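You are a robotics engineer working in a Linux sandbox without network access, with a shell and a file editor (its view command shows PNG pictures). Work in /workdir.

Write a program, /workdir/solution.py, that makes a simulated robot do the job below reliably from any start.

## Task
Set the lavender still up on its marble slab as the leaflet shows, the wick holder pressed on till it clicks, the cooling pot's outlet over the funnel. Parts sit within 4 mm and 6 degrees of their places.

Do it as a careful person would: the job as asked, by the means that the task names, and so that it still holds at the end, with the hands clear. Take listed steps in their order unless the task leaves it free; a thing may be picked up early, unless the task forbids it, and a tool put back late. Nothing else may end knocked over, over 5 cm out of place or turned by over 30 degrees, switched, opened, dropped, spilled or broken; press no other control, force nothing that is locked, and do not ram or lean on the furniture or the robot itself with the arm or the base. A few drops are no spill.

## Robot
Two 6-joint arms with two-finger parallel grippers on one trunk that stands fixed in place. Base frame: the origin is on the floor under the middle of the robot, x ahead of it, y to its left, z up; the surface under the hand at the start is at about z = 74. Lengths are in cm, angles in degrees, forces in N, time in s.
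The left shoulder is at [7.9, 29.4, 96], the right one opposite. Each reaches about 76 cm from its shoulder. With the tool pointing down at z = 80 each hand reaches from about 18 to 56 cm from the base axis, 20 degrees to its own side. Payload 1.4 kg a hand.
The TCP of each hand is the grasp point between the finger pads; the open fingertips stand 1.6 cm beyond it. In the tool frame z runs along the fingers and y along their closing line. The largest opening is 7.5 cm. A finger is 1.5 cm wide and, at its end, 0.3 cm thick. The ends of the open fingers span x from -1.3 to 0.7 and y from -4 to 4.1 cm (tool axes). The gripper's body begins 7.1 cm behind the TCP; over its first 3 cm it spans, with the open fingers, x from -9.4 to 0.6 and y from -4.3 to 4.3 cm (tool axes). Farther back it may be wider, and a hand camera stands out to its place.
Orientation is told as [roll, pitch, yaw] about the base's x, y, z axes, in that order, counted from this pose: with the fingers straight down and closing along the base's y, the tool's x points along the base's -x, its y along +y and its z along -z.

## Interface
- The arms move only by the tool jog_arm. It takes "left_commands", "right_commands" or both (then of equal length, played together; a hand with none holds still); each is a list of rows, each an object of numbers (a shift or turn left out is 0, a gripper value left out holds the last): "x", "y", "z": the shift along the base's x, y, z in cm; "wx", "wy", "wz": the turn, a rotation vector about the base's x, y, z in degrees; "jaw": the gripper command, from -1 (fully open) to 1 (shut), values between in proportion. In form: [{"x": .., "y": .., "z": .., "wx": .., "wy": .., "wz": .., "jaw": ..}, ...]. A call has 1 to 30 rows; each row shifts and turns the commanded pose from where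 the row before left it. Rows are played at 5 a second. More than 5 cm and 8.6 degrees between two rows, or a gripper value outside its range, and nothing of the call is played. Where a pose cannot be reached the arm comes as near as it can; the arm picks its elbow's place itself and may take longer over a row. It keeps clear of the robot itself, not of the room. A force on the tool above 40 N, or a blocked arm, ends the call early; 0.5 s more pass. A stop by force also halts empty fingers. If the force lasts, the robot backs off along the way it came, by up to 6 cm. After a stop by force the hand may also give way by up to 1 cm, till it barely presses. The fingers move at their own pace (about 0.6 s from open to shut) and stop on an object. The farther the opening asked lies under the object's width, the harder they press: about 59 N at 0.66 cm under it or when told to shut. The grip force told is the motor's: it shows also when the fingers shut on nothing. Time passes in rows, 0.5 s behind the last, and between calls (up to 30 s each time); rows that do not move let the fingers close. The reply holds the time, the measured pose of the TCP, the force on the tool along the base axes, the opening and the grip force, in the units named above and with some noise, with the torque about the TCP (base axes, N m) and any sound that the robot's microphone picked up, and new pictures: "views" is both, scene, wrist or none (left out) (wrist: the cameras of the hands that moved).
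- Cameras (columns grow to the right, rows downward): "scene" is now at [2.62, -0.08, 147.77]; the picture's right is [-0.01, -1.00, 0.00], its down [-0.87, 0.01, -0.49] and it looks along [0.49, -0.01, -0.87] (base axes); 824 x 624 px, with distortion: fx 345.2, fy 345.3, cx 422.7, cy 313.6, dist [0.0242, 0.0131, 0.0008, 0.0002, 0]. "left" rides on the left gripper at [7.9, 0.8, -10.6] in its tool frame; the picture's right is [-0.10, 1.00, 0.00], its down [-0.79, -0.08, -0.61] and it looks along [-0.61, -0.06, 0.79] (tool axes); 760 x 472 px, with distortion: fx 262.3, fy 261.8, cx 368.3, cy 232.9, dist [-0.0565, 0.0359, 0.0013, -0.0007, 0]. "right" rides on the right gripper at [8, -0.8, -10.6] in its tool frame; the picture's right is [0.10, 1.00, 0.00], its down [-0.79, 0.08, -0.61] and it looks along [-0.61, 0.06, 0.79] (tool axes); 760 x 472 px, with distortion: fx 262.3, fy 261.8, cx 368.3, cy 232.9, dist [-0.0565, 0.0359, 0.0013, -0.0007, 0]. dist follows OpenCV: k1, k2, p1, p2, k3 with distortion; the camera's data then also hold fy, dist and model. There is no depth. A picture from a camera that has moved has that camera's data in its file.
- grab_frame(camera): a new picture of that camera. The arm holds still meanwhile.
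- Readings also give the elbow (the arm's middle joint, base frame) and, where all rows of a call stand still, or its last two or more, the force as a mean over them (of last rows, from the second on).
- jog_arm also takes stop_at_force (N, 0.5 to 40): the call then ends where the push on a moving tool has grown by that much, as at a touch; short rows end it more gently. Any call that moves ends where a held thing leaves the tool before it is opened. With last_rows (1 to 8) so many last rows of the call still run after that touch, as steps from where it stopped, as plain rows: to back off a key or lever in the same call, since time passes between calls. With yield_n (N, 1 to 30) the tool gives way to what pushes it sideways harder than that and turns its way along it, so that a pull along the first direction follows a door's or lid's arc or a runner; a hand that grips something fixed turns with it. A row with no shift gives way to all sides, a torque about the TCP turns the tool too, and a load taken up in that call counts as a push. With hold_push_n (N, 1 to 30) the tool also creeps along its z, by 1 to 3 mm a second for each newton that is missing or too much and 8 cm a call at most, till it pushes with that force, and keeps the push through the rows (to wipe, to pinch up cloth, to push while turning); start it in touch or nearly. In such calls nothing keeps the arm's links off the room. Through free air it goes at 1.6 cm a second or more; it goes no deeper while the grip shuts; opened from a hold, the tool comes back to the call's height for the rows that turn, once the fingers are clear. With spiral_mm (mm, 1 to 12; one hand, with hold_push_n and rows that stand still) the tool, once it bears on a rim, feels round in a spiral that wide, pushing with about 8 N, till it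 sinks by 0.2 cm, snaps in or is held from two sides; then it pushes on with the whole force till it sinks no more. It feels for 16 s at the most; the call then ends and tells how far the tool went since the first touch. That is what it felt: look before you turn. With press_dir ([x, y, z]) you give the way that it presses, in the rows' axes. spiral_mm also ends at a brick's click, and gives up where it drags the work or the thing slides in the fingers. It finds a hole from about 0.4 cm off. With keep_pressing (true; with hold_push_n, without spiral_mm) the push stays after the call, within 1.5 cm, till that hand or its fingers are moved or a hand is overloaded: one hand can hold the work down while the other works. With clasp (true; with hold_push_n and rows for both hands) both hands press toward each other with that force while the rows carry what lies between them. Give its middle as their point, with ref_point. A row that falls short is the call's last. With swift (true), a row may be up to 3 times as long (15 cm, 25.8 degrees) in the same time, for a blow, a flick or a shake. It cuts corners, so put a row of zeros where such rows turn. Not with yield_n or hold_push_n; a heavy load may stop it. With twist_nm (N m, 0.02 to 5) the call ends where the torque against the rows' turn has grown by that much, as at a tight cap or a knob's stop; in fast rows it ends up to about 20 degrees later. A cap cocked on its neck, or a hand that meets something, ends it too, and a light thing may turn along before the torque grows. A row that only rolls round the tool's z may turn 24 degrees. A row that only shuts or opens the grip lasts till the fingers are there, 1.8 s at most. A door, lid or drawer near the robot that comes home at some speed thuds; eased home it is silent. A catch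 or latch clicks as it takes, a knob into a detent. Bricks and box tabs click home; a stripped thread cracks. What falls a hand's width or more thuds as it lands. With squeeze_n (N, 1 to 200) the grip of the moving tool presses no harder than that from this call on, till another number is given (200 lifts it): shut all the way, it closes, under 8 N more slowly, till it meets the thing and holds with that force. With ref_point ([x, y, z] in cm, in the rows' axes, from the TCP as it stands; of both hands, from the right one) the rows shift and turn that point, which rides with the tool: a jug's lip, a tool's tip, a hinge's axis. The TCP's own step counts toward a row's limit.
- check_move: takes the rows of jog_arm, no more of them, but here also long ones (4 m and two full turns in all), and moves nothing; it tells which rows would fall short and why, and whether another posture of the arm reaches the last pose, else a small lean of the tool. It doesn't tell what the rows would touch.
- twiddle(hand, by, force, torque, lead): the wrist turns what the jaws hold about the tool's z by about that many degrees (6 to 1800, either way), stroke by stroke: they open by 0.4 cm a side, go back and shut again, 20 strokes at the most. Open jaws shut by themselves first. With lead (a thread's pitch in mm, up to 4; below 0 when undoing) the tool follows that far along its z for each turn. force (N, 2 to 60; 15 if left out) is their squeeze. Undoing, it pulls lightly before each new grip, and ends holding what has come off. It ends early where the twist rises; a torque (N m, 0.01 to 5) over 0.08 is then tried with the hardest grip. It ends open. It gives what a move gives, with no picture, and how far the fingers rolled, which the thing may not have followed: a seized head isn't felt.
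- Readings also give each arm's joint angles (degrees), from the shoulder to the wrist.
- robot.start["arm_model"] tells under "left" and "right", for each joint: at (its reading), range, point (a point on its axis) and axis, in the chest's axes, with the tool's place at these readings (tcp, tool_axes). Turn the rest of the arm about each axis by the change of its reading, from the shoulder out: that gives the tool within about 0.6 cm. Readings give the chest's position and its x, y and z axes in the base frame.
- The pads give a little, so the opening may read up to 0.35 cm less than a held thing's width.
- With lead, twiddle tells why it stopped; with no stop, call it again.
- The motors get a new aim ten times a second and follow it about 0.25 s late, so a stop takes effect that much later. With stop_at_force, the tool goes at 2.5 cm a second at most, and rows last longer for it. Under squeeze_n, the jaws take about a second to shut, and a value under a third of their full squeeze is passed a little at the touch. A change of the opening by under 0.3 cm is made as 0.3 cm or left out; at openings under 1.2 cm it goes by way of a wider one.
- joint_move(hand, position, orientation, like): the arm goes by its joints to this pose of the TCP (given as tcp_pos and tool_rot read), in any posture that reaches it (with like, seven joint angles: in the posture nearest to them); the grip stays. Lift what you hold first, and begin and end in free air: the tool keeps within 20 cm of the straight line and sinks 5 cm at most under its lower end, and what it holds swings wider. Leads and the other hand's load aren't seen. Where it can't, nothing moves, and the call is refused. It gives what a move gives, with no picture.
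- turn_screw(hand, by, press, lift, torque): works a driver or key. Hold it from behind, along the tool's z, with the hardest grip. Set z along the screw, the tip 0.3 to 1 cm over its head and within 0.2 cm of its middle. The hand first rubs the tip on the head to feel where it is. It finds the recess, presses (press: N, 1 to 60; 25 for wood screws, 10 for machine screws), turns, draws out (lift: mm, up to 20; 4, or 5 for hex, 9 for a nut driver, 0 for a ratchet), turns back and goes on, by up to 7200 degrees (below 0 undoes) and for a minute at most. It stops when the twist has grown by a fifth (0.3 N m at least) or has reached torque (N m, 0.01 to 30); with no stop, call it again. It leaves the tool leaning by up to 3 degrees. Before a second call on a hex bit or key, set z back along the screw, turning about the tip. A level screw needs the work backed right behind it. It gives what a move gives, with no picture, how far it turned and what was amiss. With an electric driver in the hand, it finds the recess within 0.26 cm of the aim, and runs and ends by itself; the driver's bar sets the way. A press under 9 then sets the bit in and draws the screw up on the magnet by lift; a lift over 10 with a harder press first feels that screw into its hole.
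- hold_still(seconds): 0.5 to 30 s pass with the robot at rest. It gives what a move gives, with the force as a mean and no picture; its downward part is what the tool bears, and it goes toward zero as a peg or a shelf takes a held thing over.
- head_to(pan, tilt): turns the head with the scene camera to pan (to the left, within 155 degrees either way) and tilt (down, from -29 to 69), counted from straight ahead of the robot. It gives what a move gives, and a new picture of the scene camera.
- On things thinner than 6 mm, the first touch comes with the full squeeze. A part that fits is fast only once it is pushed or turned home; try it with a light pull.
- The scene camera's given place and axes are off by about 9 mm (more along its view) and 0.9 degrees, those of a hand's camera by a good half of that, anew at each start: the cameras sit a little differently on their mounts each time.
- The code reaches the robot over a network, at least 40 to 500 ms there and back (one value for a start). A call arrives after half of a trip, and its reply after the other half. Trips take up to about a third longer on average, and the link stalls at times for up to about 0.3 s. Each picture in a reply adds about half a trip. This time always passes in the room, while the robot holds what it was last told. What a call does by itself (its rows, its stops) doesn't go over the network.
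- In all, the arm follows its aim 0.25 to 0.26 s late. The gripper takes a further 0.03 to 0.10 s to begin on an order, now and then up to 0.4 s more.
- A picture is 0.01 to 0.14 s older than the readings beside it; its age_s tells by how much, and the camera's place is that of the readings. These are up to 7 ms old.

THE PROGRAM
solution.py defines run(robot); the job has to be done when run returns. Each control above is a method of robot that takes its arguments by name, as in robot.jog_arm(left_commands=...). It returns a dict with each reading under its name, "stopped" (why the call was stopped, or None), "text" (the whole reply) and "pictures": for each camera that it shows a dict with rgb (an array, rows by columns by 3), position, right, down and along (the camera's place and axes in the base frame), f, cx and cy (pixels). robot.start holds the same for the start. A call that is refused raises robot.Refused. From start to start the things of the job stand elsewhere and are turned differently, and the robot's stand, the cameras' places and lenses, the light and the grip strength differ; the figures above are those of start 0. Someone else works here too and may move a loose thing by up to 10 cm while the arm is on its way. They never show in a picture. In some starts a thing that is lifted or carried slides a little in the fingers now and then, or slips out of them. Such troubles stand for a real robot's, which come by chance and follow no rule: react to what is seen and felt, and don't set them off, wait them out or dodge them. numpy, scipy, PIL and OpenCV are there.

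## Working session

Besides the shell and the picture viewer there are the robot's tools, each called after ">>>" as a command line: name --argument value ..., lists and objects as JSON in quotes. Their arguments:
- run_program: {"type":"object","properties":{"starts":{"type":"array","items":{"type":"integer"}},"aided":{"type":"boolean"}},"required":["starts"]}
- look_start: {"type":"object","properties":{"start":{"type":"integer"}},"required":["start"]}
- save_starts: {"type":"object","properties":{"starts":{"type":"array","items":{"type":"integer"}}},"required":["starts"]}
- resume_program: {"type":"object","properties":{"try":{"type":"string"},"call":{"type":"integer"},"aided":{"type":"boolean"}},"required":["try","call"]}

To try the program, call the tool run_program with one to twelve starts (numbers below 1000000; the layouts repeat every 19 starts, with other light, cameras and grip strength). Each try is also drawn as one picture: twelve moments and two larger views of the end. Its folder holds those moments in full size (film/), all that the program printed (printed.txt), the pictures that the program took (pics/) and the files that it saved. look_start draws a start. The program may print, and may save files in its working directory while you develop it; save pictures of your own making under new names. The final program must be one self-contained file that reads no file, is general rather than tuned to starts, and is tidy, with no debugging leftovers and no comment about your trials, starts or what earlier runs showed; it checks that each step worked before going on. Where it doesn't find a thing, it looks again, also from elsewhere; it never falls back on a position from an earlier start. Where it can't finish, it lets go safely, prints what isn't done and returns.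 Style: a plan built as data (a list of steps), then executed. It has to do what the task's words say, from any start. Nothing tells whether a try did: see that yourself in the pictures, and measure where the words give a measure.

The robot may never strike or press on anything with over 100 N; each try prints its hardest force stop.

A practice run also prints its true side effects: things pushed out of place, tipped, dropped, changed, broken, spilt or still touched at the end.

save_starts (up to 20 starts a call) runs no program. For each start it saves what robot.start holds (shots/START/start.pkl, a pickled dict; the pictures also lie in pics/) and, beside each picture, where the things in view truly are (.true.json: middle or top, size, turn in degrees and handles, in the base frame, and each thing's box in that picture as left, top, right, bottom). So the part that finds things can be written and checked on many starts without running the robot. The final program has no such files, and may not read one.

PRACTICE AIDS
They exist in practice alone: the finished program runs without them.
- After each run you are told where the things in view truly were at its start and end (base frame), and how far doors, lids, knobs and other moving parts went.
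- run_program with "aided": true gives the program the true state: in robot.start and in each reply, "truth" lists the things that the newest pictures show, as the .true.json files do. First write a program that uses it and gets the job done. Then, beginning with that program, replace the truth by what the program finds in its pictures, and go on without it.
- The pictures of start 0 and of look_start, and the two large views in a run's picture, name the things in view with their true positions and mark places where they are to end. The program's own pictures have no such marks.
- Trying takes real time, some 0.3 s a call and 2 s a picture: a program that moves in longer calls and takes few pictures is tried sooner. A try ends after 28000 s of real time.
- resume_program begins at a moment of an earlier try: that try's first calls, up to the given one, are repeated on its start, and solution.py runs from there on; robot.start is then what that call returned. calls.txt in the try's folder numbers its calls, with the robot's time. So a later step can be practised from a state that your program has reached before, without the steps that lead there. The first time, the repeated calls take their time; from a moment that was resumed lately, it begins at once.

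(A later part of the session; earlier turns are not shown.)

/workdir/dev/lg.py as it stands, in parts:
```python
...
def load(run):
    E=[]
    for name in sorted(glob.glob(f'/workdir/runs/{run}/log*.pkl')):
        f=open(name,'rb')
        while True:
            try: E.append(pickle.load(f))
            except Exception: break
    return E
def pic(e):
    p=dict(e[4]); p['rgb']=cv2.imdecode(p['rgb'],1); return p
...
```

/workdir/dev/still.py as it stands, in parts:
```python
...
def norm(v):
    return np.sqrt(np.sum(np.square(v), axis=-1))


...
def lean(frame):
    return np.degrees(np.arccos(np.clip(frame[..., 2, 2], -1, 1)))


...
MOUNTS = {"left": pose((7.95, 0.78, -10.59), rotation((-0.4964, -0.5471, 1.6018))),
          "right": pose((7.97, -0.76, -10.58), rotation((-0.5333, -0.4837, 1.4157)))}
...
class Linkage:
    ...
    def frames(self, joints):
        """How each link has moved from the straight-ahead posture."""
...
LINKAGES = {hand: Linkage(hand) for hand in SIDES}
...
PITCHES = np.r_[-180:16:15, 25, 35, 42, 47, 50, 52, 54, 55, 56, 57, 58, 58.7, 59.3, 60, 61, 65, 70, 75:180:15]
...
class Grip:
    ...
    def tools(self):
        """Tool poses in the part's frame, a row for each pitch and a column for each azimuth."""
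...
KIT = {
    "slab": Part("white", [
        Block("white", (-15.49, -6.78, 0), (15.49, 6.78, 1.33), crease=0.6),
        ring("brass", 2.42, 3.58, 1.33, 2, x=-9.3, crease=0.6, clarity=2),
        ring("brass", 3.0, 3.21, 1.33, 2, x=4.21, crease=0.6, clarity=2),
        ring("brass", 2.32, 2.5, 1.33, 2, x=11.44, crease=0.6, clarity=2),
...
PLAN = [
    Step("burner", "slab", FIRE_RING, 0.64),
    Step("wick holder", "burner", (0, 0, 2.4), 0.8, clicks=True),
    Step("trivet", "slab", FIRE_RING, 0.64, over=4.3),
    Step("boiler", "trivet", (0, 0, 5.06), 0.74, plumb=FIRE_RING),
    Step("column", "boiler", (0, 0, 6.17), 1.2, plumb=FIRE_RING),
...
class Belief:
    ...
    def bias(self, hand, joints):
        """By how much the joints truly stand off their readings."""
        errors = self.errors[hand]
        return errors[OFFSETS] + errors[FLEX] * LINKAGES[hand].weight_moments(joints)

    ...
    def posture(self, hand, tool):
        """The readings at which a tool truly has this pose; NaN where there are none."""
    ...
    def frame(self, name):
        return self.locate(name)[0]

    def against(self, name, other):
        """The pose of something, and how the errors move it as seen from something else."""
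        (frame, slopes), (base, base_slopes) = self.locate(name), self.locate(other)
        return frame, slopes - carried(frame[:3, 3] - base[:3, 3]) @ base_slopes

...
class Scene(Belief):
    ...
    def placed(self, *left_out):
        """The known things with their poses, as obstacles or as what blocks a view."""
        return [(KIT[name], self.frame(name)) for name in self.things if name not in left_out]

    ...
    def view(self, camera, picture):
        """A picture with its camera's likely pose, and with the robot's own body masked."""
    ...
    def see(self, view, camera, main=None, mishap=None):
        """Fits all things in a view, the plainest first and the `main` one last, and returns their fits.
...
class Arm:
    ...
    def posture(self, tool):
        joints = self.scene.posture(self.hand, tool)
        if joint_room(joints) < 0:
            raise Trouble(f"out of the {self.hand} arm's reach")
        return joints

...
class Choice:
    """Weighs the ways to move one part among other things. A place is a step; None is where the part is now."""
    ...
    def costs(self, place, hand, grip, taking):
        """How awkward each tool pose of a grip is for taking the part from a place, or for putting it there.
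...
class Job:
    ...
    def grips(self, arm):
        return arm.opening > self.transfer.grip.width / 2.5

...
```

>>> run_program --starts '[2005,105,86,124,143,162,200,67,48,29]' --aided true

```text
start 2005: the program ran to its end; ended at 278 s after 93 calls; force stops 0; side effects: none; picture: runs/051_start2005/film.png
truly, at the start (base frame, cm): marble slab middle [46.1, -13.7, 75.0], turned -87.0 degrees; spirit burner middle [43.3, 40.5, 75.6], turned -68.0 degrees; iron trivet middle [44.1, 14.3, 76.9], turned 82.0 degrees; copper boiler middle [56.3, 14.7, 77.7], turned -88.0 degrees; copper column middle [67.9, 27.1, 76.8], turned 163.0 degrees; lavender sieve middle [33.0, 22.7, 77.0], turned 168.0 degrees; onion dome middle [55.5, 26.1, 77.3], turned 91.0 degrees; scent flask middle [42.3, -37.6, 76.5], turned -73.0 degrees; little funnel middle [50.5, -37.7, 75.4], turned -24.0 degrees; walnut pedestal middle [33.2, -23.1, 77.5], turned -175.0 degrees; cooling pot middle [61.5, -18.0, 77.7], turned 68.0 degrees; cooling coil middle [36.3, -53.1, 79.2], turned -56.0 degrees; swan neck pipe middle [63.5, -43.0, 79.4], turned -90.0 degrees; still thermometer middle [76.6, -38.8, 75.1], turned 100.0 degrees; wick holder middle [61.1, 0.0, 74.9], turned -10.0 degrees; pipe holder middle [61.0, -43.0, 77.2], turned -90.0 degrees
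truly, at the end (base frame, cm): marble slab middle [46.1, -13.7, 75.0], turned -87.0 degrees; spirit burner middle [43.3, 40.5, 75.6], turned -68.0 degrees; iron trivet middle [44.1, 14.3, 76.9], turned 82.0 degrees; copper boiler middle [56.3, 14.7, 77.7], turned -88.0 degrees; copper column middle [67.9, 27.1, 76.8], turned 163.0 degrees; lavender sieve middle [33.0, 22.7, 77.0], turned 168.0 degrees; onion dome middle [55.5, 26.1, 77.3], turned 91.0 degrees; scent flask middle [42.3, -37.6, 76.5], turned -73.0 degrees; little funnel middle [34.8, -7.9, 75.4], turned -2.0 degrees; walnut pedestal middle [33.2, -23.1, 77.5], turned -175.0 degrees; cooling pot middle [61.5, -18.0, 77.7], turned 68.0 degrees; cooling coil middle [36.3, -53.1, 79.2], turned -56.0 degrees; swan neck pipe middle [47.9, -7.4, 76.0], turned 7.0 degrees; still thermometer middle [76.5, -38.8, 75.2], turned 96.0 degrees; wick holder middle [61.1, 0.0, 74.9], turned -10.0 degrees; pipe holder middle [52.5, -42.6, 77.2], turned -90.0 degrees
[0] variant 1 /workdir/runs/051_start2005
[60] trouble the thermometer stands elsewhere than it seemed
[67] gripped 2.89
[77] gripped 2.89
[89] gripped 2.89
calls 93 sim 277.9 real 749

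start 105: the program ran to its end; ended at 184 s after 62 calls; force stops 0; side effects: none; picture: runs/051_start105/film.png
truly, at the start (base frame, cm): marble slab middle [46.1, -13.7, 75.0], turned -87.0 degrees; spirit burner middle [43.3, 40.5, 75.6], turned -68.0 degrees; iron trivet middle [44.1, 14.3, 76.9], turned 82.0 degrees; copper boiler middle [56.3, 14.7, 77.7], turned -88.0 degrees; copper column middle [67.9, 27.1, 76.8], turned 163.0 degrees; lavender sieve middle [33.0, 22.7, 77.0], turned 168.0 degrees; onion dome middle [55.5, 26.1, 77.3], turned 91.0 degrees; scent flask middle [42.3, -37.6, 76.5], turned -73.0 degrees; little funnel middle [50.5, -37.7, 75.4], turned -24.0 degrees; walnut pedestal middle [33.2, -23.1, 77.5], turned -175.0 degrees; cooling pot middle [61.5, -18.0, 77.7], turned 68.0 degrees; cooling coil middle [36.3, -53.1, 79.2], turned -56.0 degrees; swan neck pipe middle [63.5, -43.0, 79.4], turned -90.0 degrees; still thermometer middle [76.6, -38.8, 75.1], turned 100.0 degrees; wick holder middle [61.1, 0.0, 74.9], turned -10.0 degrees; pipe holder middle [61.0, -43.0, 77.2], turned -90.0 degrees
truly, at the end (base frame, cm): marble slab middle [46.1, -13.7, 75.0], turned -87.0 degrees; spirit burner middle [43.3, 40.5, 75.6], turned -68.0 degrees; iron trivet middle [44.1, 14.3, 76.9], turned 82.0 degrees; copper boiler middle [56.3, 14.7, 77.7], turned -88.0 degrees; copper column middle [67.9, 27.1, 76.8], turned 163.0 degrees; lavender sieve middle [33.0, 22.7, 77.0], turned 168.0 degrees; onion dome middle [55.5, 26.1, 77.3], turned 91.0 degrees; scent flask middle [42.3, -37.6, 76.5], turned -73.0 degrees; little funnel middle [34.6, -7.3, 75.4], turned 4.0 degrees; walnut pedestal middle [33.2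, -23.1, 77.5], turned -175.0 degrees; cooling pot middle [61.5, -18.0, 77.7], turned 68.0 degrees; cooling coil middle [36.3, -53.1, 79.2], turned -56.0 degrees; swan neck pipe middle [48.1, -6.6, 76.0], turned 12.0 degrees; still thermometer middle [76.6, -38.8, 75.1], turned 100.0 degrees; wick holder middle [61.1, 0.0, 74.9], turned -10.0 degrees; pipe holder middle [52.4, -42.5, 77.2], turned -90.0 degrees
[0] variant 1 /workdir/runs/051_start105
[57] trouble the thermometer stands elsewhere than it seemed
[60] trouble the thermometer stands elsewhere than it seemed
[62] trouble no arm can take the thermometer to its place
calls 62 sim 183.8 real 532

start 86: the program ran to its end; ended at 302 s after 106 calls; force stops 0; side effects: none; picture: runs/051_start86/film.png
truly, at the start (base frame, cm): marble slab middle [46.1, -13.7, 75.0], turned -87.0 degrees; spirit burner middle [43.3, 40.5, 75.6], turned -68.0 degrees; iron trivet middle [44.1, 14.3, 76.9], turned 82.0 degrees; copper boiler middle [56.3, 14.7, 77.7], turned -88.0 degrees; copper column middle [67.9, 27.1, 76.8], turned 163.0 degrees; lavender sieve middle [33.0, 22.7, 77.0], turned 168.0 degrees; onion dome middle [55.5, 26.1, 77.3], turned 91.0 degrees; scent flask middle [42.3, -37.6, 76.5], turned -73.0 degrees; little funnel middle [50.5, -37.7, 75.4], turned -24.0 degrees; walnut pedestal middle [33.2, -23.1, 77.5], turned -175.0 degrees; cooling pot middle [61.5, -18.0, 77.7], turned 68.0 degrees; cooling coil middle [36.3, -53.1, 79.2], turned -56.0 degrees; swan neck pipe middle [63.5, -43.0, 79.4], turned -90.0 degrees; still thermometer middle [76.6, -38.8, 75.1], turned 100.0 degrees; wick holder middle [61.1, 0.0, 74.9], turned -10.0 degrees; spindle holder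 middle [42.5, 85.5, 76.2], turned -90.0 degrees
truly, at the end (base frame, cm): marble slab middle [46.1, -13.7, 75.0], turned -87.0 degrees; spirit burner middle [43.3, 40.5, 75.6], turned -68.0 degrees; iron trivet middle [44.1, 14.3, 76.9], turned 82.0 degrees; copper boiler middle [56.3, 14.7, 77.7], turned -88.0 degrees; copper column middle [67.9, 27.1, 76.8], turned 163.0 degrees; lavender sieve middle [33.0, 22.7, 77.0], turned 168.0 degrees; onion dome middle [55.5, 26.1, 77.3], turned 91.0 degrees; scent flask middle [42.3, -37.6, 76.5], turned -73.0 degrees; little funnel middle [34.8, -33.7, 75.4], turned 51.0 degrees; walnut pedestal middle [33.2, -23.1, 77.5], turned -175.0 degrees; cooling pot middle [61.5, -18.0, 77.7], turned 68.0 degrees; cooling coil middle [36.3, -53.1, 79.2], turned -56.0 degrees; swan neck pipe middle [47.7, -7.2, 76.0], turned 4.0 degrees; still thermometer middle [76.6, -38.7, 75.1], turned 100.0 degrees; wick holder middle [61.1, 0.0, 74.9], turned -10.0 degrees; pipe holder middle [51.7, -42.3, 77.2], turned -84.0 degrees
[0] variant 0 /workdir/runs/051_start86
[59] trouble the thermometer stands elsewhere than it seemed
[70] gripped 2.88
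[83] gripped 2.88
[105] trouble the hand does not line up with the thermometer
calls 106 sim 301.6 real 802

start 124: the program ran to its end; ended at 295 s after 96 calls; force stops 0; side effects: none; picture: runs/051_start124/film.png
truly, at the start (base frame, cm): marble slab middle [46.1, -13.7, 75.0], turned -87.0 degrees; spirit burner middle [43.3, 40.5, 75.6], turned -68.0 degrees; iron trivet middle [44.1, 14.3, 76.9], turned 82.0 degrees; copper boiler middle [56.3, 14.7, 77.7], turned -88.0 degrees; copper column middle [67.9, 27.1, 76.8], turned 163.0 degrees; lavender sieve middle [33.0, 22.7, 77.0], turned 168.0 degrees; onion dome middle [55.5, 26.1, 77.3], turned 91.0 degrees; scent flask middle [42.3, -37.6, 76.5], turned -73.0 degrees; little funnel middle [50.5, -37.7, 75.4], turned -24.0 degrees; walnut pedestal middle [33.2, -23.1, 77.5], turned -175.0 degrees; cooling pot middle [61.5, -18.0, 77.7], turned 68.0 degrees; cooling coil middle [36.3, -53.1, 79.2], turned -56.0 degrees; swan neck pipe middle [63.5, -43.0, 79.4], turned -90.0 degrees; still thermometer middle [76.6, -38.8, 75.1], turned 100.0 degrees; wick holder middle [61.1, 0.0, 74.9], turned -10.0 degrees; pipe holder middle [61.0, -43.0, 77.2], turned -90.0 degrees
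truly, at the end (base frame, cm): marble slab middle [46.1, -13.7, 75.0], turned -87.0 degrees; spirit burner middle [43.3, 40.5, 75.6], turned -68.0 degrees; iron trivet middle [44.1, 14.3, 76.9], turned 82.0 degrees; copper boiler middle [56.3, 14.7, 77.7], turned -88.0 degrees; copper column middle [67.9, 27.1, 76.8], turned 163.0 degrees; lavender sieve middle [33.0, 22.7, 77.0], turned 168.0 degrees; onion dome middle [55.5, 26.1, 77.3], turned 91.0 degrees; scent flask middle [42.3, -37.6, 76.5], turned -73.0 degrees; little funnel middle [34.5, -30.4, 75.4], turned -88.0 degrees; walnut pedestal middle [33.2, -23.1, 77.5], turned -175.0 degrees; cooling pot middle [61.5, -18.0, 77.7], turned 68.0 degrees; cooling coil middle [36.3, -53.1, 79.2], turned -56.0 degrees; swan neck pipe middle [48.0, -6.3, 76.0], turned 10.0 degrees; still thermometer middle [76.6, -38.8, 75.2], turned 104.0 degrees; wick holder middle [61.1, 0.0, 74.9], turned -10.0 degrees; pipe holder middle [52.4, -42.8, 77.2], turned -89.0 degrees
[0] variant 0 /workdir/runs/051_start124
[62] trouble the thermometer stands elsewhere than it seemed
[65] trouble the thermometer stands elsewhere than it seemed
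[72] gripped 2.88
[79] trouble out of the right arm's reach
[82] trouble the thermometer stands elsewhere than it seemed
[92] gripped 2.88
calls 96 sim 294.7 real 776

start 143: the program ran to its end; ended at 297 s after 102 calls; force stops 0; side effects: none; picture: runs/051_start143/film.png
truly, at the start (base frame, cm): marble slab middle [46.1, -13.7, 75.0], turned -87.0 degrees; spirit burner middle [43.3, 40.5, 75.6], turned -68.0 degrees; iron trivet middle [44.1, 14.3, 76.9], turned 82.0 degrees; copper boiler middle [56.3, 14.7, 77.7], turned -88.0 degrees; copper column middle [67.9, 27.1, 76.8], turned 163.0 degrees; lavender sieve middle [33.0, 22.7, 77.0], turned 168.0 degrees; onion dome middle [55.5, 26.1, 77.3], turned 91.0 degrees; scent flask middle [42.3, -37.6, 76.5], turned -73.0 degrees; little funnel middle [50.5, -37.7, 75.4], turned -24.0 degrees; walnut pedestal middle [33.2, -23.1, 77.5], turned -175.0 degrees; cooling pot middle [61.5, -18.0, 77.7], turned 68.0 degrees; cooling coil middle [36.3, -53.1, 79.2], turned -56.0 degrees; swan neck pipe middle [63.5, -43.0, 79.4], turned -90.0 degrees; still thermometer middle [76.6, -38.8, 75.1], turned 100.0 degrees; wick holder middle [61.1, 0.0, 74.9], turned -10.0 degrees; pipe holder middle [61.0, -43.0, 77.2], turned -90.0 degrees
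truly, at the end (base frame, cm): marble slab middle [46.1, -13.7, 75.0], turned -87.0 degrees; spirit burner middle [43.3, 40.5, 75.6], turned -68.0 degrees; iron trivet middle [44.1, 14.3, 76.9], turned 82.0 degrees; copper boiler middle [56.3, 14.7, 77.7], turned -88.0 degrees; copper column middle [67.9, 27.1, 76.8], turned 163.0 degrees; lavender sieve middle [33.0, 22.7, 77.0], turned 168.0 degrees; onion dome middle [55.5, 26.1, 77.3], turned 91.0 degrees; scent flask middle [42.3, -37.6, 76.5], turned -73.0 degrees; little funnel middle [34.7, -7.5, 75.4], turned 4.0 degrees; walnut pedestal middle [33.2, -23.1, 77.5], turned -175.0 degrees; cooling pot middle [61.5, -18.0, 77.7], turned 68.0 degrees; cooling coil middle [36.3, -53.1, 79.2], turned -56.0 degrees; swan neck pipe middle [47.9, -6.7, 76.0], turned 13.0 degrees; still thermometer middle [76.4, -38.7, 75.2], turned 93.0 degrees; wick holder middle [61.1, 0.0, 74.9], turned -10.0 degrees; pipe holder middle [52.5, -42.6, 77.2], turned -88.0 degrees
[0] variant 1 /workdir/runs/051_start143
[58] trouble the thermometer stands elsewhere than it seemed
[62] trouble out of the right arm's reach
[75] gripped 2.88
[87] gripped 2.88
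[98] gripped 2.88
calls 102 sim 296.9 real 783

start 162: the program ran to its end; ended at 238 s after 85 calls; force stops 0; side effects: none; picture: runs/051_start162/film.png
truly, at the start (base frame, cm): marble slab middle [46.1, -13.7, 75.0], turned -87.0 degrees; spirit burner middle [43.3, 40.5, 75.6], turned -68.0 degrees; iron trivet middle [44.1, 14.3, 76.9], turned 82.0 degrees; copper boiler middle [56.3, 14.7, 77.7], turned -88.0 degrees; copper column middle [67.9, 27.1, 76.8], turned 163.0 degrees; lavender sieve middle [33.0, 22.7, 77.0], turned 168.0 degrees; onion dome middle [55.5, 26.1, 77.3], turned 91.0 degrees; scent flask middle [42.3, -37.6, 76.5], turned -73.0 degrees; little funnel middle [50.5, -37.7, 75.4], turned -24.0 degrees; walnut pedestal middle [33.2, -23.1, 77.5], turned -175.0 degrees; cooling pot middle [61.5, -18.0, 77.7], turned 68.0 degrees; cooling coil middle [36.3, -53.1, 79.2], turned -56.0 degrees; swan neck pipe middle [63.5, -43.0, 79.4], turned -90.0 degrees; still thermometer middle [76.6, -38.8, 75.1], turned 100.0 degrees; wick holder middle [61.1, 0.0, 74.9], turned -10.0 degrees; pipe holder middle [61.0, -43.0, 77.2], turned -90.0 degrees
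truly, at the end (base frame, cm): marble slab middle [46.1, -13.7, 75.0], turned -87.0 degrees; spirit burner middle [43.3, 40.5, 75.6], turned -68.0 degrees; iron trivet middle [44.1, 14.3, 76.9], turned 82.0 degrees; copper boiler middle [56.3, 14.7, 77.7], turned -88.0 degrees; copper column middle [67.9, 27.1, 76.8], turned 163.0 degrees; lavender sieve middle [33.0, 22.7, 77.0], turned 168.0 degrees; onion dome middle [55.5, 26.1, 77.3], turned 91.0 degrees; scent flask middle [42.3, -37.6, 76.5], turned -73.0 degrees; little funnel middle [33.8, -34.5, 75.4], turned 56.0 degrees; walnut pedestal middle [33.2, -23.1, 77.5], turned -175.0 degrees; cooling pot middle [61.5, -18.0, 77.7], turned 68.0 degrees; cooling coil middle [36.3, -53.1, 79.2], turned -56.0 degrees; swan neck pipe middle [49.2, -6.9, 76.2], turned 3.0 degrees; still thermometer middle [76.6, -38.8, 75.1], turned 100.0 degrees; wick holder middle [61.1, 0.0, 74.9], turned -10.0 degrees; pipe holder middle [52.3, -42.4, 77.2], turned -88.0 degrees
[0] variant 0 /workdir/runs/051_start162
[60] trouble the thermometer stands elsewhere than it seemed
[79] trouble the hand does not line up with the thermometer
[83] trouble the thermometer stands elsewhere than it seemed
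[85] trouble no arm can take the thermometer to its place
calls 85 sim 237.6 real 703

start 200: the program ran to its end; ended at 188 s after 62 calls; force stops 0; side effects: none; picture: runs/051_start200/film.png
truly, at the start (base frame, cm): marble slab middle [46.1, -13.7, 75.0], turned -87.0 degrees; spirit burner middle [43.3, 40.5, 75.6], turned -68.0 degrees; iron trivet middle [44.1, 14.3, 76.9], turned 82.0 degrees; copper boiler middle [56.3, 14.7, 77.7], turned -88.0 degrees; copper column middle [67.9, 27.1, 76.8], turned 163.0 degrees; lavender sieve middle [33.0, 22.7, 77.0], turned 168.0 degrees; onion dome middle [55.5, 26.1, 77.3], turned 91.0 degrees; scent flask middle [42.3, -37.6, 76.5], turned -73.0 degrees; little funnel middle [50.5, -37.7, 75.4], turned -24.0 degrees; walnut pedestal middle [33.2, -23.1, 77.5], turned -175.0 degrees; cooling pot middle [61.5, -18.0, 77.7], turned 68.0 degrees; cooling coil middle [36.3, -53.1, 79.2], turned -56.0 degrees; swan neck pipe middle [63.5, -43.0, 79.4], turned -90.0 degrees; still thermometer middle [76.6, -38.8, 75.1], turned 100.0 degrees; wick holder middle [61.1, 0.0, 74.9], turned -10.0 degrees; pipe holder middle [61.0, -43.0, 77.2], turned -90.0 degrees
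truly, at the end (base frame, cm): marble slab middle [46.1, -13.7, 75.0], turned -87.0 degrees; spirit burner middle [43.3, 40.5, 75.6], turned -68.0 degrees; iron trivet middle [44.1, 14.3, 76.9], turned 82.0 degrees; copper boiler middle [56.3, 14.7, 77.7], turned -88.0 degrees; copper column middle [67.9, 27.1, 76.8], turned 163.0 degrees; lavender sieve middle [33.0, 22.7, 77.0], turned 168.0 degrees; onion dome middle [55.5, 26.1, 77.3], turned 91.0 degrees; scent flask middle [42.3, -37.6, 76.5], turned -73.0 degrees; little funnel middle [36.6, 6.1, 75.4], turned 39.0 degrees; walnut pedestal middle [33.2, -23.1, 77.5], turned -175.0 degrees; cooling pot middle [61.5, -18.0, 77.7], turned 68.0 degrees; cooling coil middle [36.3, -53.1, 79.2], turned -56.0 degrees; swan neck pipe middle [49.4, -6.9, 76.2], turned 6.0 degrees; still thermometer middle [76.6, -38.8, 75.1], turned 100.0 degrees; wick holder middle [61.1, 0.0, 74.9], turned -10.0 degrees; pipe holder middle [52.6, -42.6, 77.2], turned -89.0 degrees
[0] variant 0 /workdir/runs/051_start200
[57] trouble the thermometer stands elsewhere than it seemed
[60] trouble the thermometer stands elsewhere than it seemed
[62] trouble no arm can take the thermometer to its place
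calls 62 sim 188.3 real 548

start 67: the program ran to its end; ended at 264 s after 90 calls; force stops 0; side effects: none; picture: runs/051_start67/film.png
truly, at the start (base frame, cm): marble slab middle [46.1, -13.7, 75.0], turned -87.0 degrees; spirit burner middle [43.3, 40.5, 75.6], turned -68.0 degrees; iron trivet middle [44.1, 14.3, 76.9], turned 82.0 degrees; copper boiler middle [56.3, 14.7, 77.7], turned -88.0 degrees; copper column middle [67.9, 27.1, 76.8], turned 163.0 degrees; lavender sieve middle [33.0, 22.7, 77.0], turned 168.0 degrees; onion dome middle [55.5, 26.1, 77.3], turned 91.0 degrees; scent flask middle [42.3, -37.6, 76.5], turned -73.0 degrees; little funnel middle [50.5, -37.7, 75.4], turned -24.0 degrees; walnut pedestal middle [33.2, -23.1, 77.5], turned -175.0 degrees; cooling pot middle [61.5, -18.0, 77.7], turned 68.0 degrees; cooling coil middle [36.3, -53.1, 79.2], turned -56.0 degrees; swan neck pipe middle [63.5, -43.0, 79.4], turned -90.0 degrees; still thermometer middle [76.6, -38.8, 75.1], turned 100.0 degrees; wick holder middle [61.1, 0.0, 74.9], turned -10.0 degrees; pipe holder middle [61.0, -43.0, 77.2], turned -90.0 degrees
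truly, at the end (base frame, cm): marble slab middle [46.1, -13.7, 75.0], turned -87.0 degrees; spirit burner middle [43.3, 40.5, 75.6], turned -68.0 degrees; iron trivet middle [44.1, 14.3, 76.9], turned 82.0 degrees; copper boiler middle [56.3, 14.7, 77.7], turned -88.0 degrees; copper column middle [67.9, 27.1, 76.8], turned 163.0 degrees; lavender sieve middle [33.0, 22.7, 77.0], turned 168.0 degrees; onion dome middle [55.5, 26.1, 77.3], turned 91.0 degrees; scent flask middle [42.3, -37.6, 76.5], turned -73.0 degrees; little funnel middle [34.7, -7.1, 75.4], turned 19.0 degrees; walnut pedestal middle [33.2, -23.1, 77.5], turned -175.0 degrees; cooling pot middle [61.5, -18.0, 77.7], turned 68.0 degrees; cooling coil middle [36.3, -53.1, 79.2], turned -56.0 degrees; swan neck pipe middle [48.0, -6.6, 76.0], turned 10.0 degrees; still thermometer middle [76.5, -38.8, 75.1], turned 100.0 degrees; wick holder middle [61.1, 0.0, 74.9], turned -10.0 degrees; pipe holder middle [52.5, -42.6, 77.2], turned -88.0 degrees
[0] variant 1 /workdir/runs/051_start67
[61] trouble the thermometer stands elsewhere than it seemed
[65] trouble the thermometer stands elsewhere than it seemed
[75] gripped 2.88
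[87] gripped 2.9
[90] trouble no arm can take the thermometer to its place
calls 90 sim 263.7 real 703

start 48: the program ran to its end; ended at 217 s after 75 calls; force stops 0; side effects: none; picture: runs/051_start48/film.png
truly, at the start (base frame, cm): marble slab middle [46.1, -13.7, 75.0], turned -87.0 degrees; spirit burner middle [43.3, 40.5, 75.6], turned -68.0 degrees; iron trivet middle [44.1, 14.3, 76.9], turned 82.0 degrees; copper boiler middle [56.3, 14.7, 77.7], turned -88.0 degrees; copper column middle [67.9, 27.1, 76.8], turned 163.0 degrees; lavender sieve middle [33.0, 22.7, 77.0], turned 168.0 degrees; onion dome middle [55.5, 26.1, 77.3], turned 91.0 degrees; scent flask middle [42.3, -37.6, 76.5], turned -73.0 degrees; little funnel middle [50.5, -37.7, 75.4], turned -24.0 degrees; walnut pedestal middle [33.2, -23.1, 77.5], turned -175.0 degrees; cooling pot middle [61.5, -18.0, 77.7], turned 68.0 degrees; cooling coil middle [36.3, -53.1, 79.2], turned -56.0 degrees; swan neck pipe middle [63.5, -43.0, 79.4], turned -90.0 degrees; still thermometer middle [76.6, -38.8, 75.1], turned 100.0 degrees; wick holder middle [61.1, 0.0, 74.9], turned -10.0 degrees; pipe holder middle [61.0, -43.0, 77.2], turned -90.0 degrees
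truly, at the end (base frame, cm): marble slab middle [46.1, -13.7, 75.0], turned -87.0 degrees; spirit burner middle [43.3, 40.5, 75.6], turned -68.0 degrees; iron trivet middle [44.1, 14.3, 76.9], turned 82.0 degrees; copper boiler middle [56.3, 14.7, 77.7], turned -88.0 degrees; copper column middle [67.9, 27.1, 76.8], turned 163.0 degrees; lavender sieve middle [33.0, 22.7, 77.0], turned 168.0 degrees; onion dome middle [55.5, 26.1, 77.3], turned 91.0 degrees; scent flask middle [42.3, -37.6, 76.5], turned -73.0 degrees; little funnel middle [34.7, -7.4, 75.4], turned -2.0 degrees; walnut pedestal middle [33.2, -23.1, 77.5], turned -175.0 degrees; cooling pot middle [61.5, -18.0, 77.7], turned 68.0 degrees; cooling coil middle [36.3, -53.1, 79.2], turned -56.0 degrees; swan neck pipe middle [48.1, -7.2, 76.0], turned 7.0 degrees; still thermometer middle [76.6, -38.8, 75.1], turned 100.0 degrees; wick holder middle [61.1, 0.0, 74.9], turned -10.0 degrees; pipe holder middle [52.4, -42.8, 77.2], turned -89.0 degrees
[0] variant 0 /workdir/runs/051_start48
[59] trouble the thermometer stands elsewhere than it seemed
[62] trouble the thermometer stands elsewhere than it seemed
[71] gripped 2.88
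[75] trouble no arm can take the thermometer to its place
calls 75 sim 216.9 real 660

start 29: the program ran to its end; ended at 199 s after 68 calls; force stops 0; side effects: none; picture: runs/051_start29/film.png
truly, at the start (base frame, cm): marble slab middle [46.1, -13.7, 75.0], turned -87.0 degrees; spirit burner middle [43.3, 40.5, 75.6], turned -68.0 degrees; iron trivet middle [44.1, 14.3, 76.9], turned 82.0 degrees; copper boiler middle [56.3, 14.7, 77.7], turned -88.0 degrees; copper column middle [67.9, 27.1, 76.8], turned 163.0 degrees; lavender sieve middle [33.0, 22.7, 77.0], turned 168.0 degrees; onion dome middle [55.5, 26.1, 77.3], turned 91.0 degrees; scent flask middle [42.3, -37.6, 76.5], turned -73.0 degrees; little funnel middle [50.5, -37.7, 75.4], turned -24.0 degrees; walnut pedestal middle [33.2, -23.1, 77.5], turned -175.0 degrees; cooling pot middle [61.5, -18.0, 77.7], turned 68.0 degrees; cooling coil middle [36.3, -53.1, 79.2], turned -56.0 degrees; swan neck pipe middle [63.5, -43.0, 79.4], turned -90.0 degrees; still thermometer middle [76.6, -38.8, 75.1], turned 100.0 degrees; wick holder middle [61.1, 0.0, 74.9], turned -10.0 degrees; pipe holder middle [61.0, -43.0, 77.2], turned -90.0 degrees
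truly, at the end (base frame, cm): marble slab middle [46.1, -13.7, 75.0], turned -87.0 degrees; spirit burner middle [43.3, 40.5, 75.6], turned -68.0 degrees; iron trivet middle [44.1, 14.3, 76.9], turned 82.0 degrees; copper boiler middle [56.3, 14.7, 77.7], turned -88.0 degrees; copper column middle [67.9, 27.1, 76.8], turned 163.0 degrees; lavender sieve middle [33.0, 22.7, 77.0], turned 168.0 degrees; onion dome middle [55.5, 26.1, 77.3], turned 91.0 degrees; scent flask middle [42.3, -37.6, 76.5], turned -73.0 degrees; little funnel middle [37.2, 5.2, 75.4], turned 40.0 degrees; walnut pedestal middle [33.2, -23.1, 77.5], turned -175.0 degrees; cooling pot middle [61.5, -18.0, 77.7], turned 68.0 degrees; cooling coil middle [36.3, -53.1, 79.2], turned -56.0 degrees; swan neck pipe middle [47.9, -7.1, 76.0], turned 7.0 degrees; still thermometer middle [76.6, -38.8, 75.1], turned 100.0 degrees; wick holder middle [61.1, 0.0, 74.9], turned -10.0 degrees; pipe holder middle [52.5, -42.9, 77.2], turned -89.0 degrees
[0] variant 1 /workdir/runs/051_start29
[58] trouble the thermometer stands elsewhere than it seemed
[62] trouble out of the right arm's reach
[66] trouble the thermometer stands elsewhere than it seemed
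[68] trouble no arm can take the thermometer to its place
calls 68 sim 198.5 real 565
```

```bash
cd /workdir; cp runs/045_start2000/solution.py solution.py; cd dev; export OMP_NUM_THREADS=1 OPENBLAS_NUM_THREADS=1; cat > t54.py <<'E'
from lg import *
import still as S,os
np.set_printoptions(precision=2,suppress=True,linewidth=220,sign=' ')
L=S.LINKAGES['right']; P=S.PITCHES[S.PITCHES==S.PITCHES.clip(-30,75)]
for s in sys.argv[2:]:
    E=load(f'{sys.argv[1]}_start{s}'); print('==',s); prev=None
    on=False
    for i,e in enumerate(E):
        if e[0]=='plan' and e[2]=='thermometer': on=True; print('  PLAN',f'{e[3].cost:.1f} m{e[3].grip.meagre} p{180-lean(e[3].tool):.1f}')
        if e[0]=='print' and on: print('  ',e[3])
        if e[0]=='see' and on and 'slide' not in e[10] or e[0]=='see' and on and 'take_hold' not in e[10]:
            sc=pickle.loads(e[5]); 
            if 'thermometer' not in sc.things: continue
            v=sc.view(e[3],pic(e)); d0=norm(sc.frame('thermometer')[:2,3]-(6,-30))
            if 'slide' not in e[10] and i and E[i-1][0]!='see': pass
            fits=sc.see(v,e[3],'thermometer'); sc.tried=[]
            o=''
            for others in ([],sc.placed('thermometer')):
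                c=S.Choice(sc,'thermometer',others); g=KIT['thermometer'].grips[-1]; k=c.costs(None,'right',g,True); j=np.unravel_index(k.argmin(),k.shape)
                T=sc.frame('thermometer')@g.tools[j]
                o+=f" | {k.min():.1f} p{P[j[0]]} el{sc.posture('right',T)[2]:.0f}" if np.isfinite(k.min()) else ' | inf'
            eye=sc.frame(e[3]); F=sc.frame('thermometer'); sl=sc.against('thermometer','right')[1]
            print('   see',e[1],f"d {d0:.2f}->{norm(F[:2,3]-(6,-30)):.2f} z {F[2,3]:.2f} q {fits['thermometer'].quality:.2f} eye z {eye[2,3]-74:.1f} sd",np.sqrt(np.diag(sl@sc.covariance@sl.T))[:3],'base',sc.errors['right'][S.BASE],'cam',sc.frames['right camera'][:3,3]-S.MOUNTS['right'][:3,3],'bias',sc.bias('right',sc.postures['right'][0])[1:4],o)
E
python t54.py 051 105 200 29 162 48 2005
```

```text
== 105
  PLAN 12.9 m1 p58.0
   see 57 d 72.09->72.64 z 74.01 q 0.43 eye z 6.9 sd [ 0.29  0.05  0.1 ] base [-0.25 -0.19  0.13] cam [ 0.1  -0.58 -0.04] bias [-0.18  0.23 -2.03]  | 15.7 p58.7 el27 | 15.7 p58.7 el27
   trouble the thermometer stands elsewhere than it seemed
  PLAN 18.6 m2 p58.7
   see 60 d 72.64->73.13 z 74.01 q 0.48 eye z 6.6 sd [ 0.26  0.05  0.08] base [-0.25 -0.19  0.13] cam [ 0.1  -0.58 -0.04] bias [-0.22  0.21 -2.  ]  | inf | inf
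   trouble the thermometer stands elsewhere than it seemed
   trouble no arm can take the thermometer to its place
== 200
  PLAN 12.8 m1 p58.0
   see 57 d 72.30->72.77 z 74.00 q 0.39 eye z 7.4 sd [ 0.28  0.05  0.12] base [-0.02 -0.36  0.2 ] cam [-0.31  0.21  0.69] bias [-0.23  0.67 -2.59]  | 15.2 p58.7 el29 | 15.2 p58.7 el29
   trouble the thermometer stands elsewhere than it seemed
  PLAN 18.1 m2 p58.7
   see 60 d 72.77->73.71 z 74.00 q 0.47 eye z 5.7 sd [ 0.28  0.06  0.08] base [-0.03 -0.36  0.2 ] cam [-0.31  0.21  0.69] bias [-0.28  0.62 -2.55]  | inf | inf
   trouble the thermometer stands elsewhere than it seemed
   trouble no arm can take the thermometer to its place
== 29
  PLAN 13.3 m1 p58.0
   see 58 d 72.22->72.77 z 74.00 q 0.40 eye z 7.1 sd [ 0.32  0.07  0.12] base [-0.19 -0.58  0.19] cam [ 0.21  0.05 -0.25] bias [-0.4   0.87 -2.37]  | 16.3 p58.7 el26 | 16.3 p58.7 el26
   trouble the thermometer stands elsewhere than it seemed
  PLAN 19.4 m2 p58.7
   see 61 d 72.77->72.70 z 74.00 q 0.38 eye z 6.8 sd [ 0.29  0.06  0.11] base [-0.19 -0.58  0.19] cam [ 0.21  0.05 -0.25] bias [-0.42  0.86 -2.35]  | 15.7 p58.7 el28 | 15.7 p58.7 el28
   see 62 d 72.70->72.88 z 74.00 q 0.58 eye z 3.0 sd [ 0.2   0.04  0.04] base [-0.19 -0.58  0.19] cam [ 0.21  0.05 -0.25] bias [-0.44  0.84 -2.33]  | 17.8 p59.3 el27 | 17.8 p59.3 el27
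   trouble out of the right arm's reach
  PLAN 22.7 m2 p59.3
   see 66 d 72.88->73.07 z 74.00 q 0.39 eye z 6.6 sd [ 0.31  0.06  0.1 ] base [-0.19 -0.58  0.18] cam [ 0.21  0.05 -0.25] bias [-0.48  0.83 -2.3 ]  | inf | inf
   trouble the thermometer stands elsewhere than it seemed
   trouble no arm can take the thermometer to its place
== 162
  PLAN 11.9 m1 p58.0
   see 60 d 72.05->72.57 z 74.00 q 0.42 eye z 7.0 sd [ 0.26  0.05  0.1 ] base [-0.16 -0.09  0.11] cam [ 0.39 -0.45  0.41] bias [-0.15 -0.09 -1.65]  | 14.6 p58.7 el30 | 14.6 p58.7 el30
   trouble the thermometer stands elsewhere than it seemed
  PLAN 17.7 m2 p58.7
   see 63 d 72.57->72.44 z 74.00 q 0.45 eye z 5.6 sd [ 0.25  0.06  0.07] base [-0.16 -0.09  0.11] cam [ 0.39 -0.45  0.41] bias [-0.14 -0.08 -1.67]  | 13.6 p58.0 el29 | 13.6 p58.0 el29
   see 64 d 72.44->72.62 z 74.00 q 0.63 eye z 2.5 sd [ 0.18  0.04  0.03] base [-0.17 -0.09  0.11] cam [ 0.39 -0.45  0.41] bias [-0.14 -0.1  -1.68]  | 14.9 p58.7 el29 | 14.9 p58.7 el29
   see 66 d 72.62->72.74 z 74.00 q 0.64 eye z 1.5 sd [ 0.16  0.04  0.03] base [-0.17 -0.09  0.12] cam [ 0.39 -0.45  0.41] bias [-0.13 -0.12 -1.7 ]  | 15.9 p58.7 el27 | 15.9 p58.7 el27
   see 68 d 72.74->72.80 z 74.00 q 0.60 eye z 0.7 sd [ 0.15  0.04  0.03] base [-0.17 -0.09  0.12] cam [ 0.39 -0.45  0.41] bias [-0.13 -0.12 -1.71]  | 16.5 p58.7 el25 | 16.5 p58.7 el25
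   see 70 d 72.80->72.84 z 74.00 q 0.58 eye z 0.7 sd [ 0.14  0.03  0.03] base [-0.17 -0.09  0.12] cam [ 0.38 -0.45  0.4 ] bias [-0.13 -0.12 -1.71]  | 17.2 p59.3 el28 | 17.2 p59.3 el28
   see 72 d 72.84->72.87 z 74.00 q 0.59 eye z 0.7 sd [ 0.13  0.03  0.03] base [-0.17 -0.09  0.13] cam [ 0.38 -0.45  0.4 ] bias [-0.14 -0.12 -1.71]  | 17.5 p59.3 el27 | 17.5 p59.3 el27
   see 74 d 72.87->72.88 z 74.00 q 0.61 eye z 0.7 sd [ 0.12  0.03  0.03] base [-0.17 -0.09  0.13] cam [ 0.38 -0.45  0.4 ] bias [-0.14 -0.12 -1.71]  | 17.6 p59.3 el27 | 17.6 p59.3 el27
   see 76 d 72.88->72.89 z 74.00 q 0.62 eye z 0.7 sd [ 0.12  0.03  0.03] base [-0.17 -0.09  0.13] cam [ 0.38 -0.45  0.4 ] bias [-0.14 -0.13 -1.7 ]  | 17.7 p59.3 el26 | 17.7 p59.3 el26
   see 78 d 72.89->72.91 z 74.00 q 0.62 eye z 0.7 sd [ 0.12  0.03  0.03] base [-0.17 -0.09  0.13] cam [ 0.38 -0.45  0.4 ] bias [-0.14 -0.14 -1.68]  | 17.9 p59.3 el26 | 17.9 p59.3 el26
   trouble the hand does not line up with the thermometer
  PLAN 22.7 m2 p59.3
   see 83 d 72.91->73.08 z 74.00 q 0.46 eye z 5.1 sd [ 0.3   0.05  0.07] base [-0.17 -0.09  0.13] cam [ 0.38 -0.45  0.4 ] bias [-0.14 -0.11 -1.68]  | inf | inf
   trouble the thermometer stands elsewhere than it seemed
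   trouble no arm can take the thermometer to its place
== 48
  PLAN 12.0 m1 p58.0
   see 59 d 71.86->72.61 z 74.01 q 0.46 eye z 7.2 sd [ 0.27  0.05  0.1 ] base [-0.29 -0.2   0.31] cam [ 0.08  0.14 -0.17] bias [-0.44  0.91 -2.42]  | 16.4 p58.7 el26 | 16.4 p58.7 el26
   trouble the thermometer stands elsewhere than it seemed
  PLAN 19.2 m2 p58.7
   see 62 d 72.61->72.67 z 74.01 q 0.40 eye z 7.2 sd [ 0.25  0.06  0.1 ] base [-0.3  -0.2   0.31] cam [ 0.08  0.14 -0.17] bias [-0.44  0.9  -2.39]  | 17.3 p59.3 el28 | 17.3 p59.3 el28
   trouble the thermometer stands elsewhere than it seemed
  PLAN 22.1 m2 p59.3
   see 65 d 72.67->72.53 z 74.01 q 0.47 eye z 5.9 sd [ 0.26  0.05  0.08] base [-0.3  -0.2   0.31] cam [ 0.08  0.14 -0.17] bias [-0.46  0.9  -2.4 ]  | 15.6 p58.7 el28 | 15.6 p58.7 el28
   see 66 d 72.53->72.72 z 74.01 q 0.70 eye z 2.4 sd [ 0.2   0.04  0.03] base [-0.3  -0.21  0.31] cam [ 0.08  0.14 -0.17] bias [-0.46  0.89 -2.41]  | 17.8 p59.3 el27 | 17.8 p59.3 el27
   see 68 d 72.72->72.80 z 74.01 q 0.71 eye z 2.4 sd [ 0.17  0.04  0.03] base [-0.3  -0.21  0.32] cam [ 0.08  0.14 -0.17] bias [-0.44  0.88 -2.4 ]  | 18.5 p59.3 el25 | 18.5 p59.3 el25
   see 70 d 72.80->72.90 z 74.01 q 0.69 eye z 1.3 sd [ 0.15  0.04  0.03] base [-0.3  -0.21  0.32] cam [ 0.09  0.14 -0.17] bias [-0.44  0.86 -2.41]  | inf | inf
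   gripped 2.88
   trouble no arm can take the thermometer to its place
== 2005
  PLAN 12.6 m1 p58.0
   see 60 d 72.11->72.66 z 74.01 q 0.43 eye z 6.5 sd [ 0.27  0.05  0.1 ] base [-0.17 -0.05  0.17] cam [-0.49 -0.04  0.6 ] bias [-0.07  0.36 -2.36]  | 15.5 p58.7 el28 | 15.5 p58.7 el28
   trouble the thermometer stands elsewhere than it seemed
  PLAN 18.5 m2 p58.7
   see 63 d 72.66->72.68 z 74.01 q 0.42 eye z 6.4 sd [ 0.25  0.05  0.09] base [-0.17 -0.05  0.17] cam [-0.49 -0.04  0.6 ] bias [-0.09  0.35 -2.35]  | 15.6 p58.7 el28 | 15.6 p58.7 el28
   see 64 d 72.68->72.62 z 74.01 q 0.51 eye z 3.3 sd [ 0.17  0.05  0.03] base [-0.17 -0.04  0.17] cam [-0.49 -0.04  0.6 ] bias [-0.09  0.34 -2.33]  | 15.1 p58.7 el29 | 15.1 p58.7 el29
   see 66 d 72.62->72.65 z 74.01 q 0.73 eye z 1.4 sd [ 0.15  0.04  0.03] base [-0.17 -0.04  0.17] cam [-0.49 -0.04  0.6 ] bias [-0.11  0.35 -2.34]  | 15.3 p58.7 el28 | 15.3 p58.7 el28
   gripped 2.89
  PLAN 16.3 m2 p58.7
   see 73 d 72.65->72.63 z 74.00 q 0.52 eye z 7.6 sd [ 0.18  0.05  0.08] base [-0.17 -0.04  0.17] cam [-0.49 -0.04  0.6 ] bias [-0.11  0.34 -2.33]  | 15.3 p58.7 el28 | 15.3 p58.7 el28
   see 74 d 72.63->72.58 z 74.00 q 0.55 eye z 3.3 sd [ 0.14  0.04  0.03] base [-0.17 -0.04  0.17] cam [-0.49 -0.04  0.6 ] bias [-0.11  0.34 -2.32]  | 14.9 p58.7 el29 | 14.9 p58.7 el29
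   see 76 d 72.58->72.59 z 74.00 q 0.70 eye z 1.7 sd [ 0.13  0.04  0.03] base [-0.17 -0.04  0.17] cam [-0.49 -0.04  0.6 ] bias [-0.11  0.34 -2.34]  | 15.0 p58.7 el29 | 15.0 p58.7 el29
   gripped 2.89
  PLAN 16.0 m2 p58.7
   see 83 d 72.59->72.57 z 73.99 q 0.55 eye z 7.6 sd [ 0.18  0.05  0.08] base [-0.17 -0.04  0.17] cam [-0.49 -0.04  0.6 ] bias [-0.11  0.34 -2.33]  | 15.0 p58.7 el29 | 15.0 p58.7 el29
   see 84 d 72.57->72.53 z 73.99 q 0.53 eye z 3.1 sd [ 0.15  0.04  0.03] base [-0.17 -0.04  0.17] cam [-0.49 -0.04  0.6 ] bias [-0.11  0.34 -2.32]  | 14.7 p58.7 el29 | 14.7 p58.7 el29
   see 86 d 72.53->72.59 z 73.98 q 0.70 eye z 2.4 sd [ 0.13  0.04  0.03] base [-0.17 -0.04  0.18] cam [-0.48 -0.04  0.6 ] bias [-0.1   0.32 -2.33]  | 15.2 p58.7 el27 | 15.2 p58.7 el27
   see 88 d 72.59->72.62 z 73.98 q 0.68 eye z 1.8 sd [ 0.12  0.04  0.03] base [-0.17 -0.04  0.18] cam [-0.48 -0.04  0.6 ] bias [-0.09  0.32 -2.33]  | 15.5 p58.7 el27 | 15.5 p58.7 el27
   gripped 2.89
```

```bash
cd /workdir; cmp solution.py runs/045_start2000/solution.py && echo same_as_v13; wc -l solution.py dev/still.py dev/src/*.py; ls runs | tail -5
```

```text
same_as_v13
  2544 solution.py
  2584 dev/still.py
   306 dev/src/10_geometry.py
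   124 dev/src/20_arm.py
   197 dev/src/30_kit.py
   244 dev/src/40_sight.py
   101 dev/src/42_fit.py
   147 dev/src/45_find.py
   116 dev/src/47_fallen.py
   126 dev/src/50_belief.py
   150 dev/src/55_scene.py
   189 dev/src/60_control.py
   105 dev/src/70_plan.py
   254 dev/src/72_grips.py
   527 dev/src/80_job.py
  7714 total
051_start2005
051_start29
051_start48
051_start67
051_start86
```

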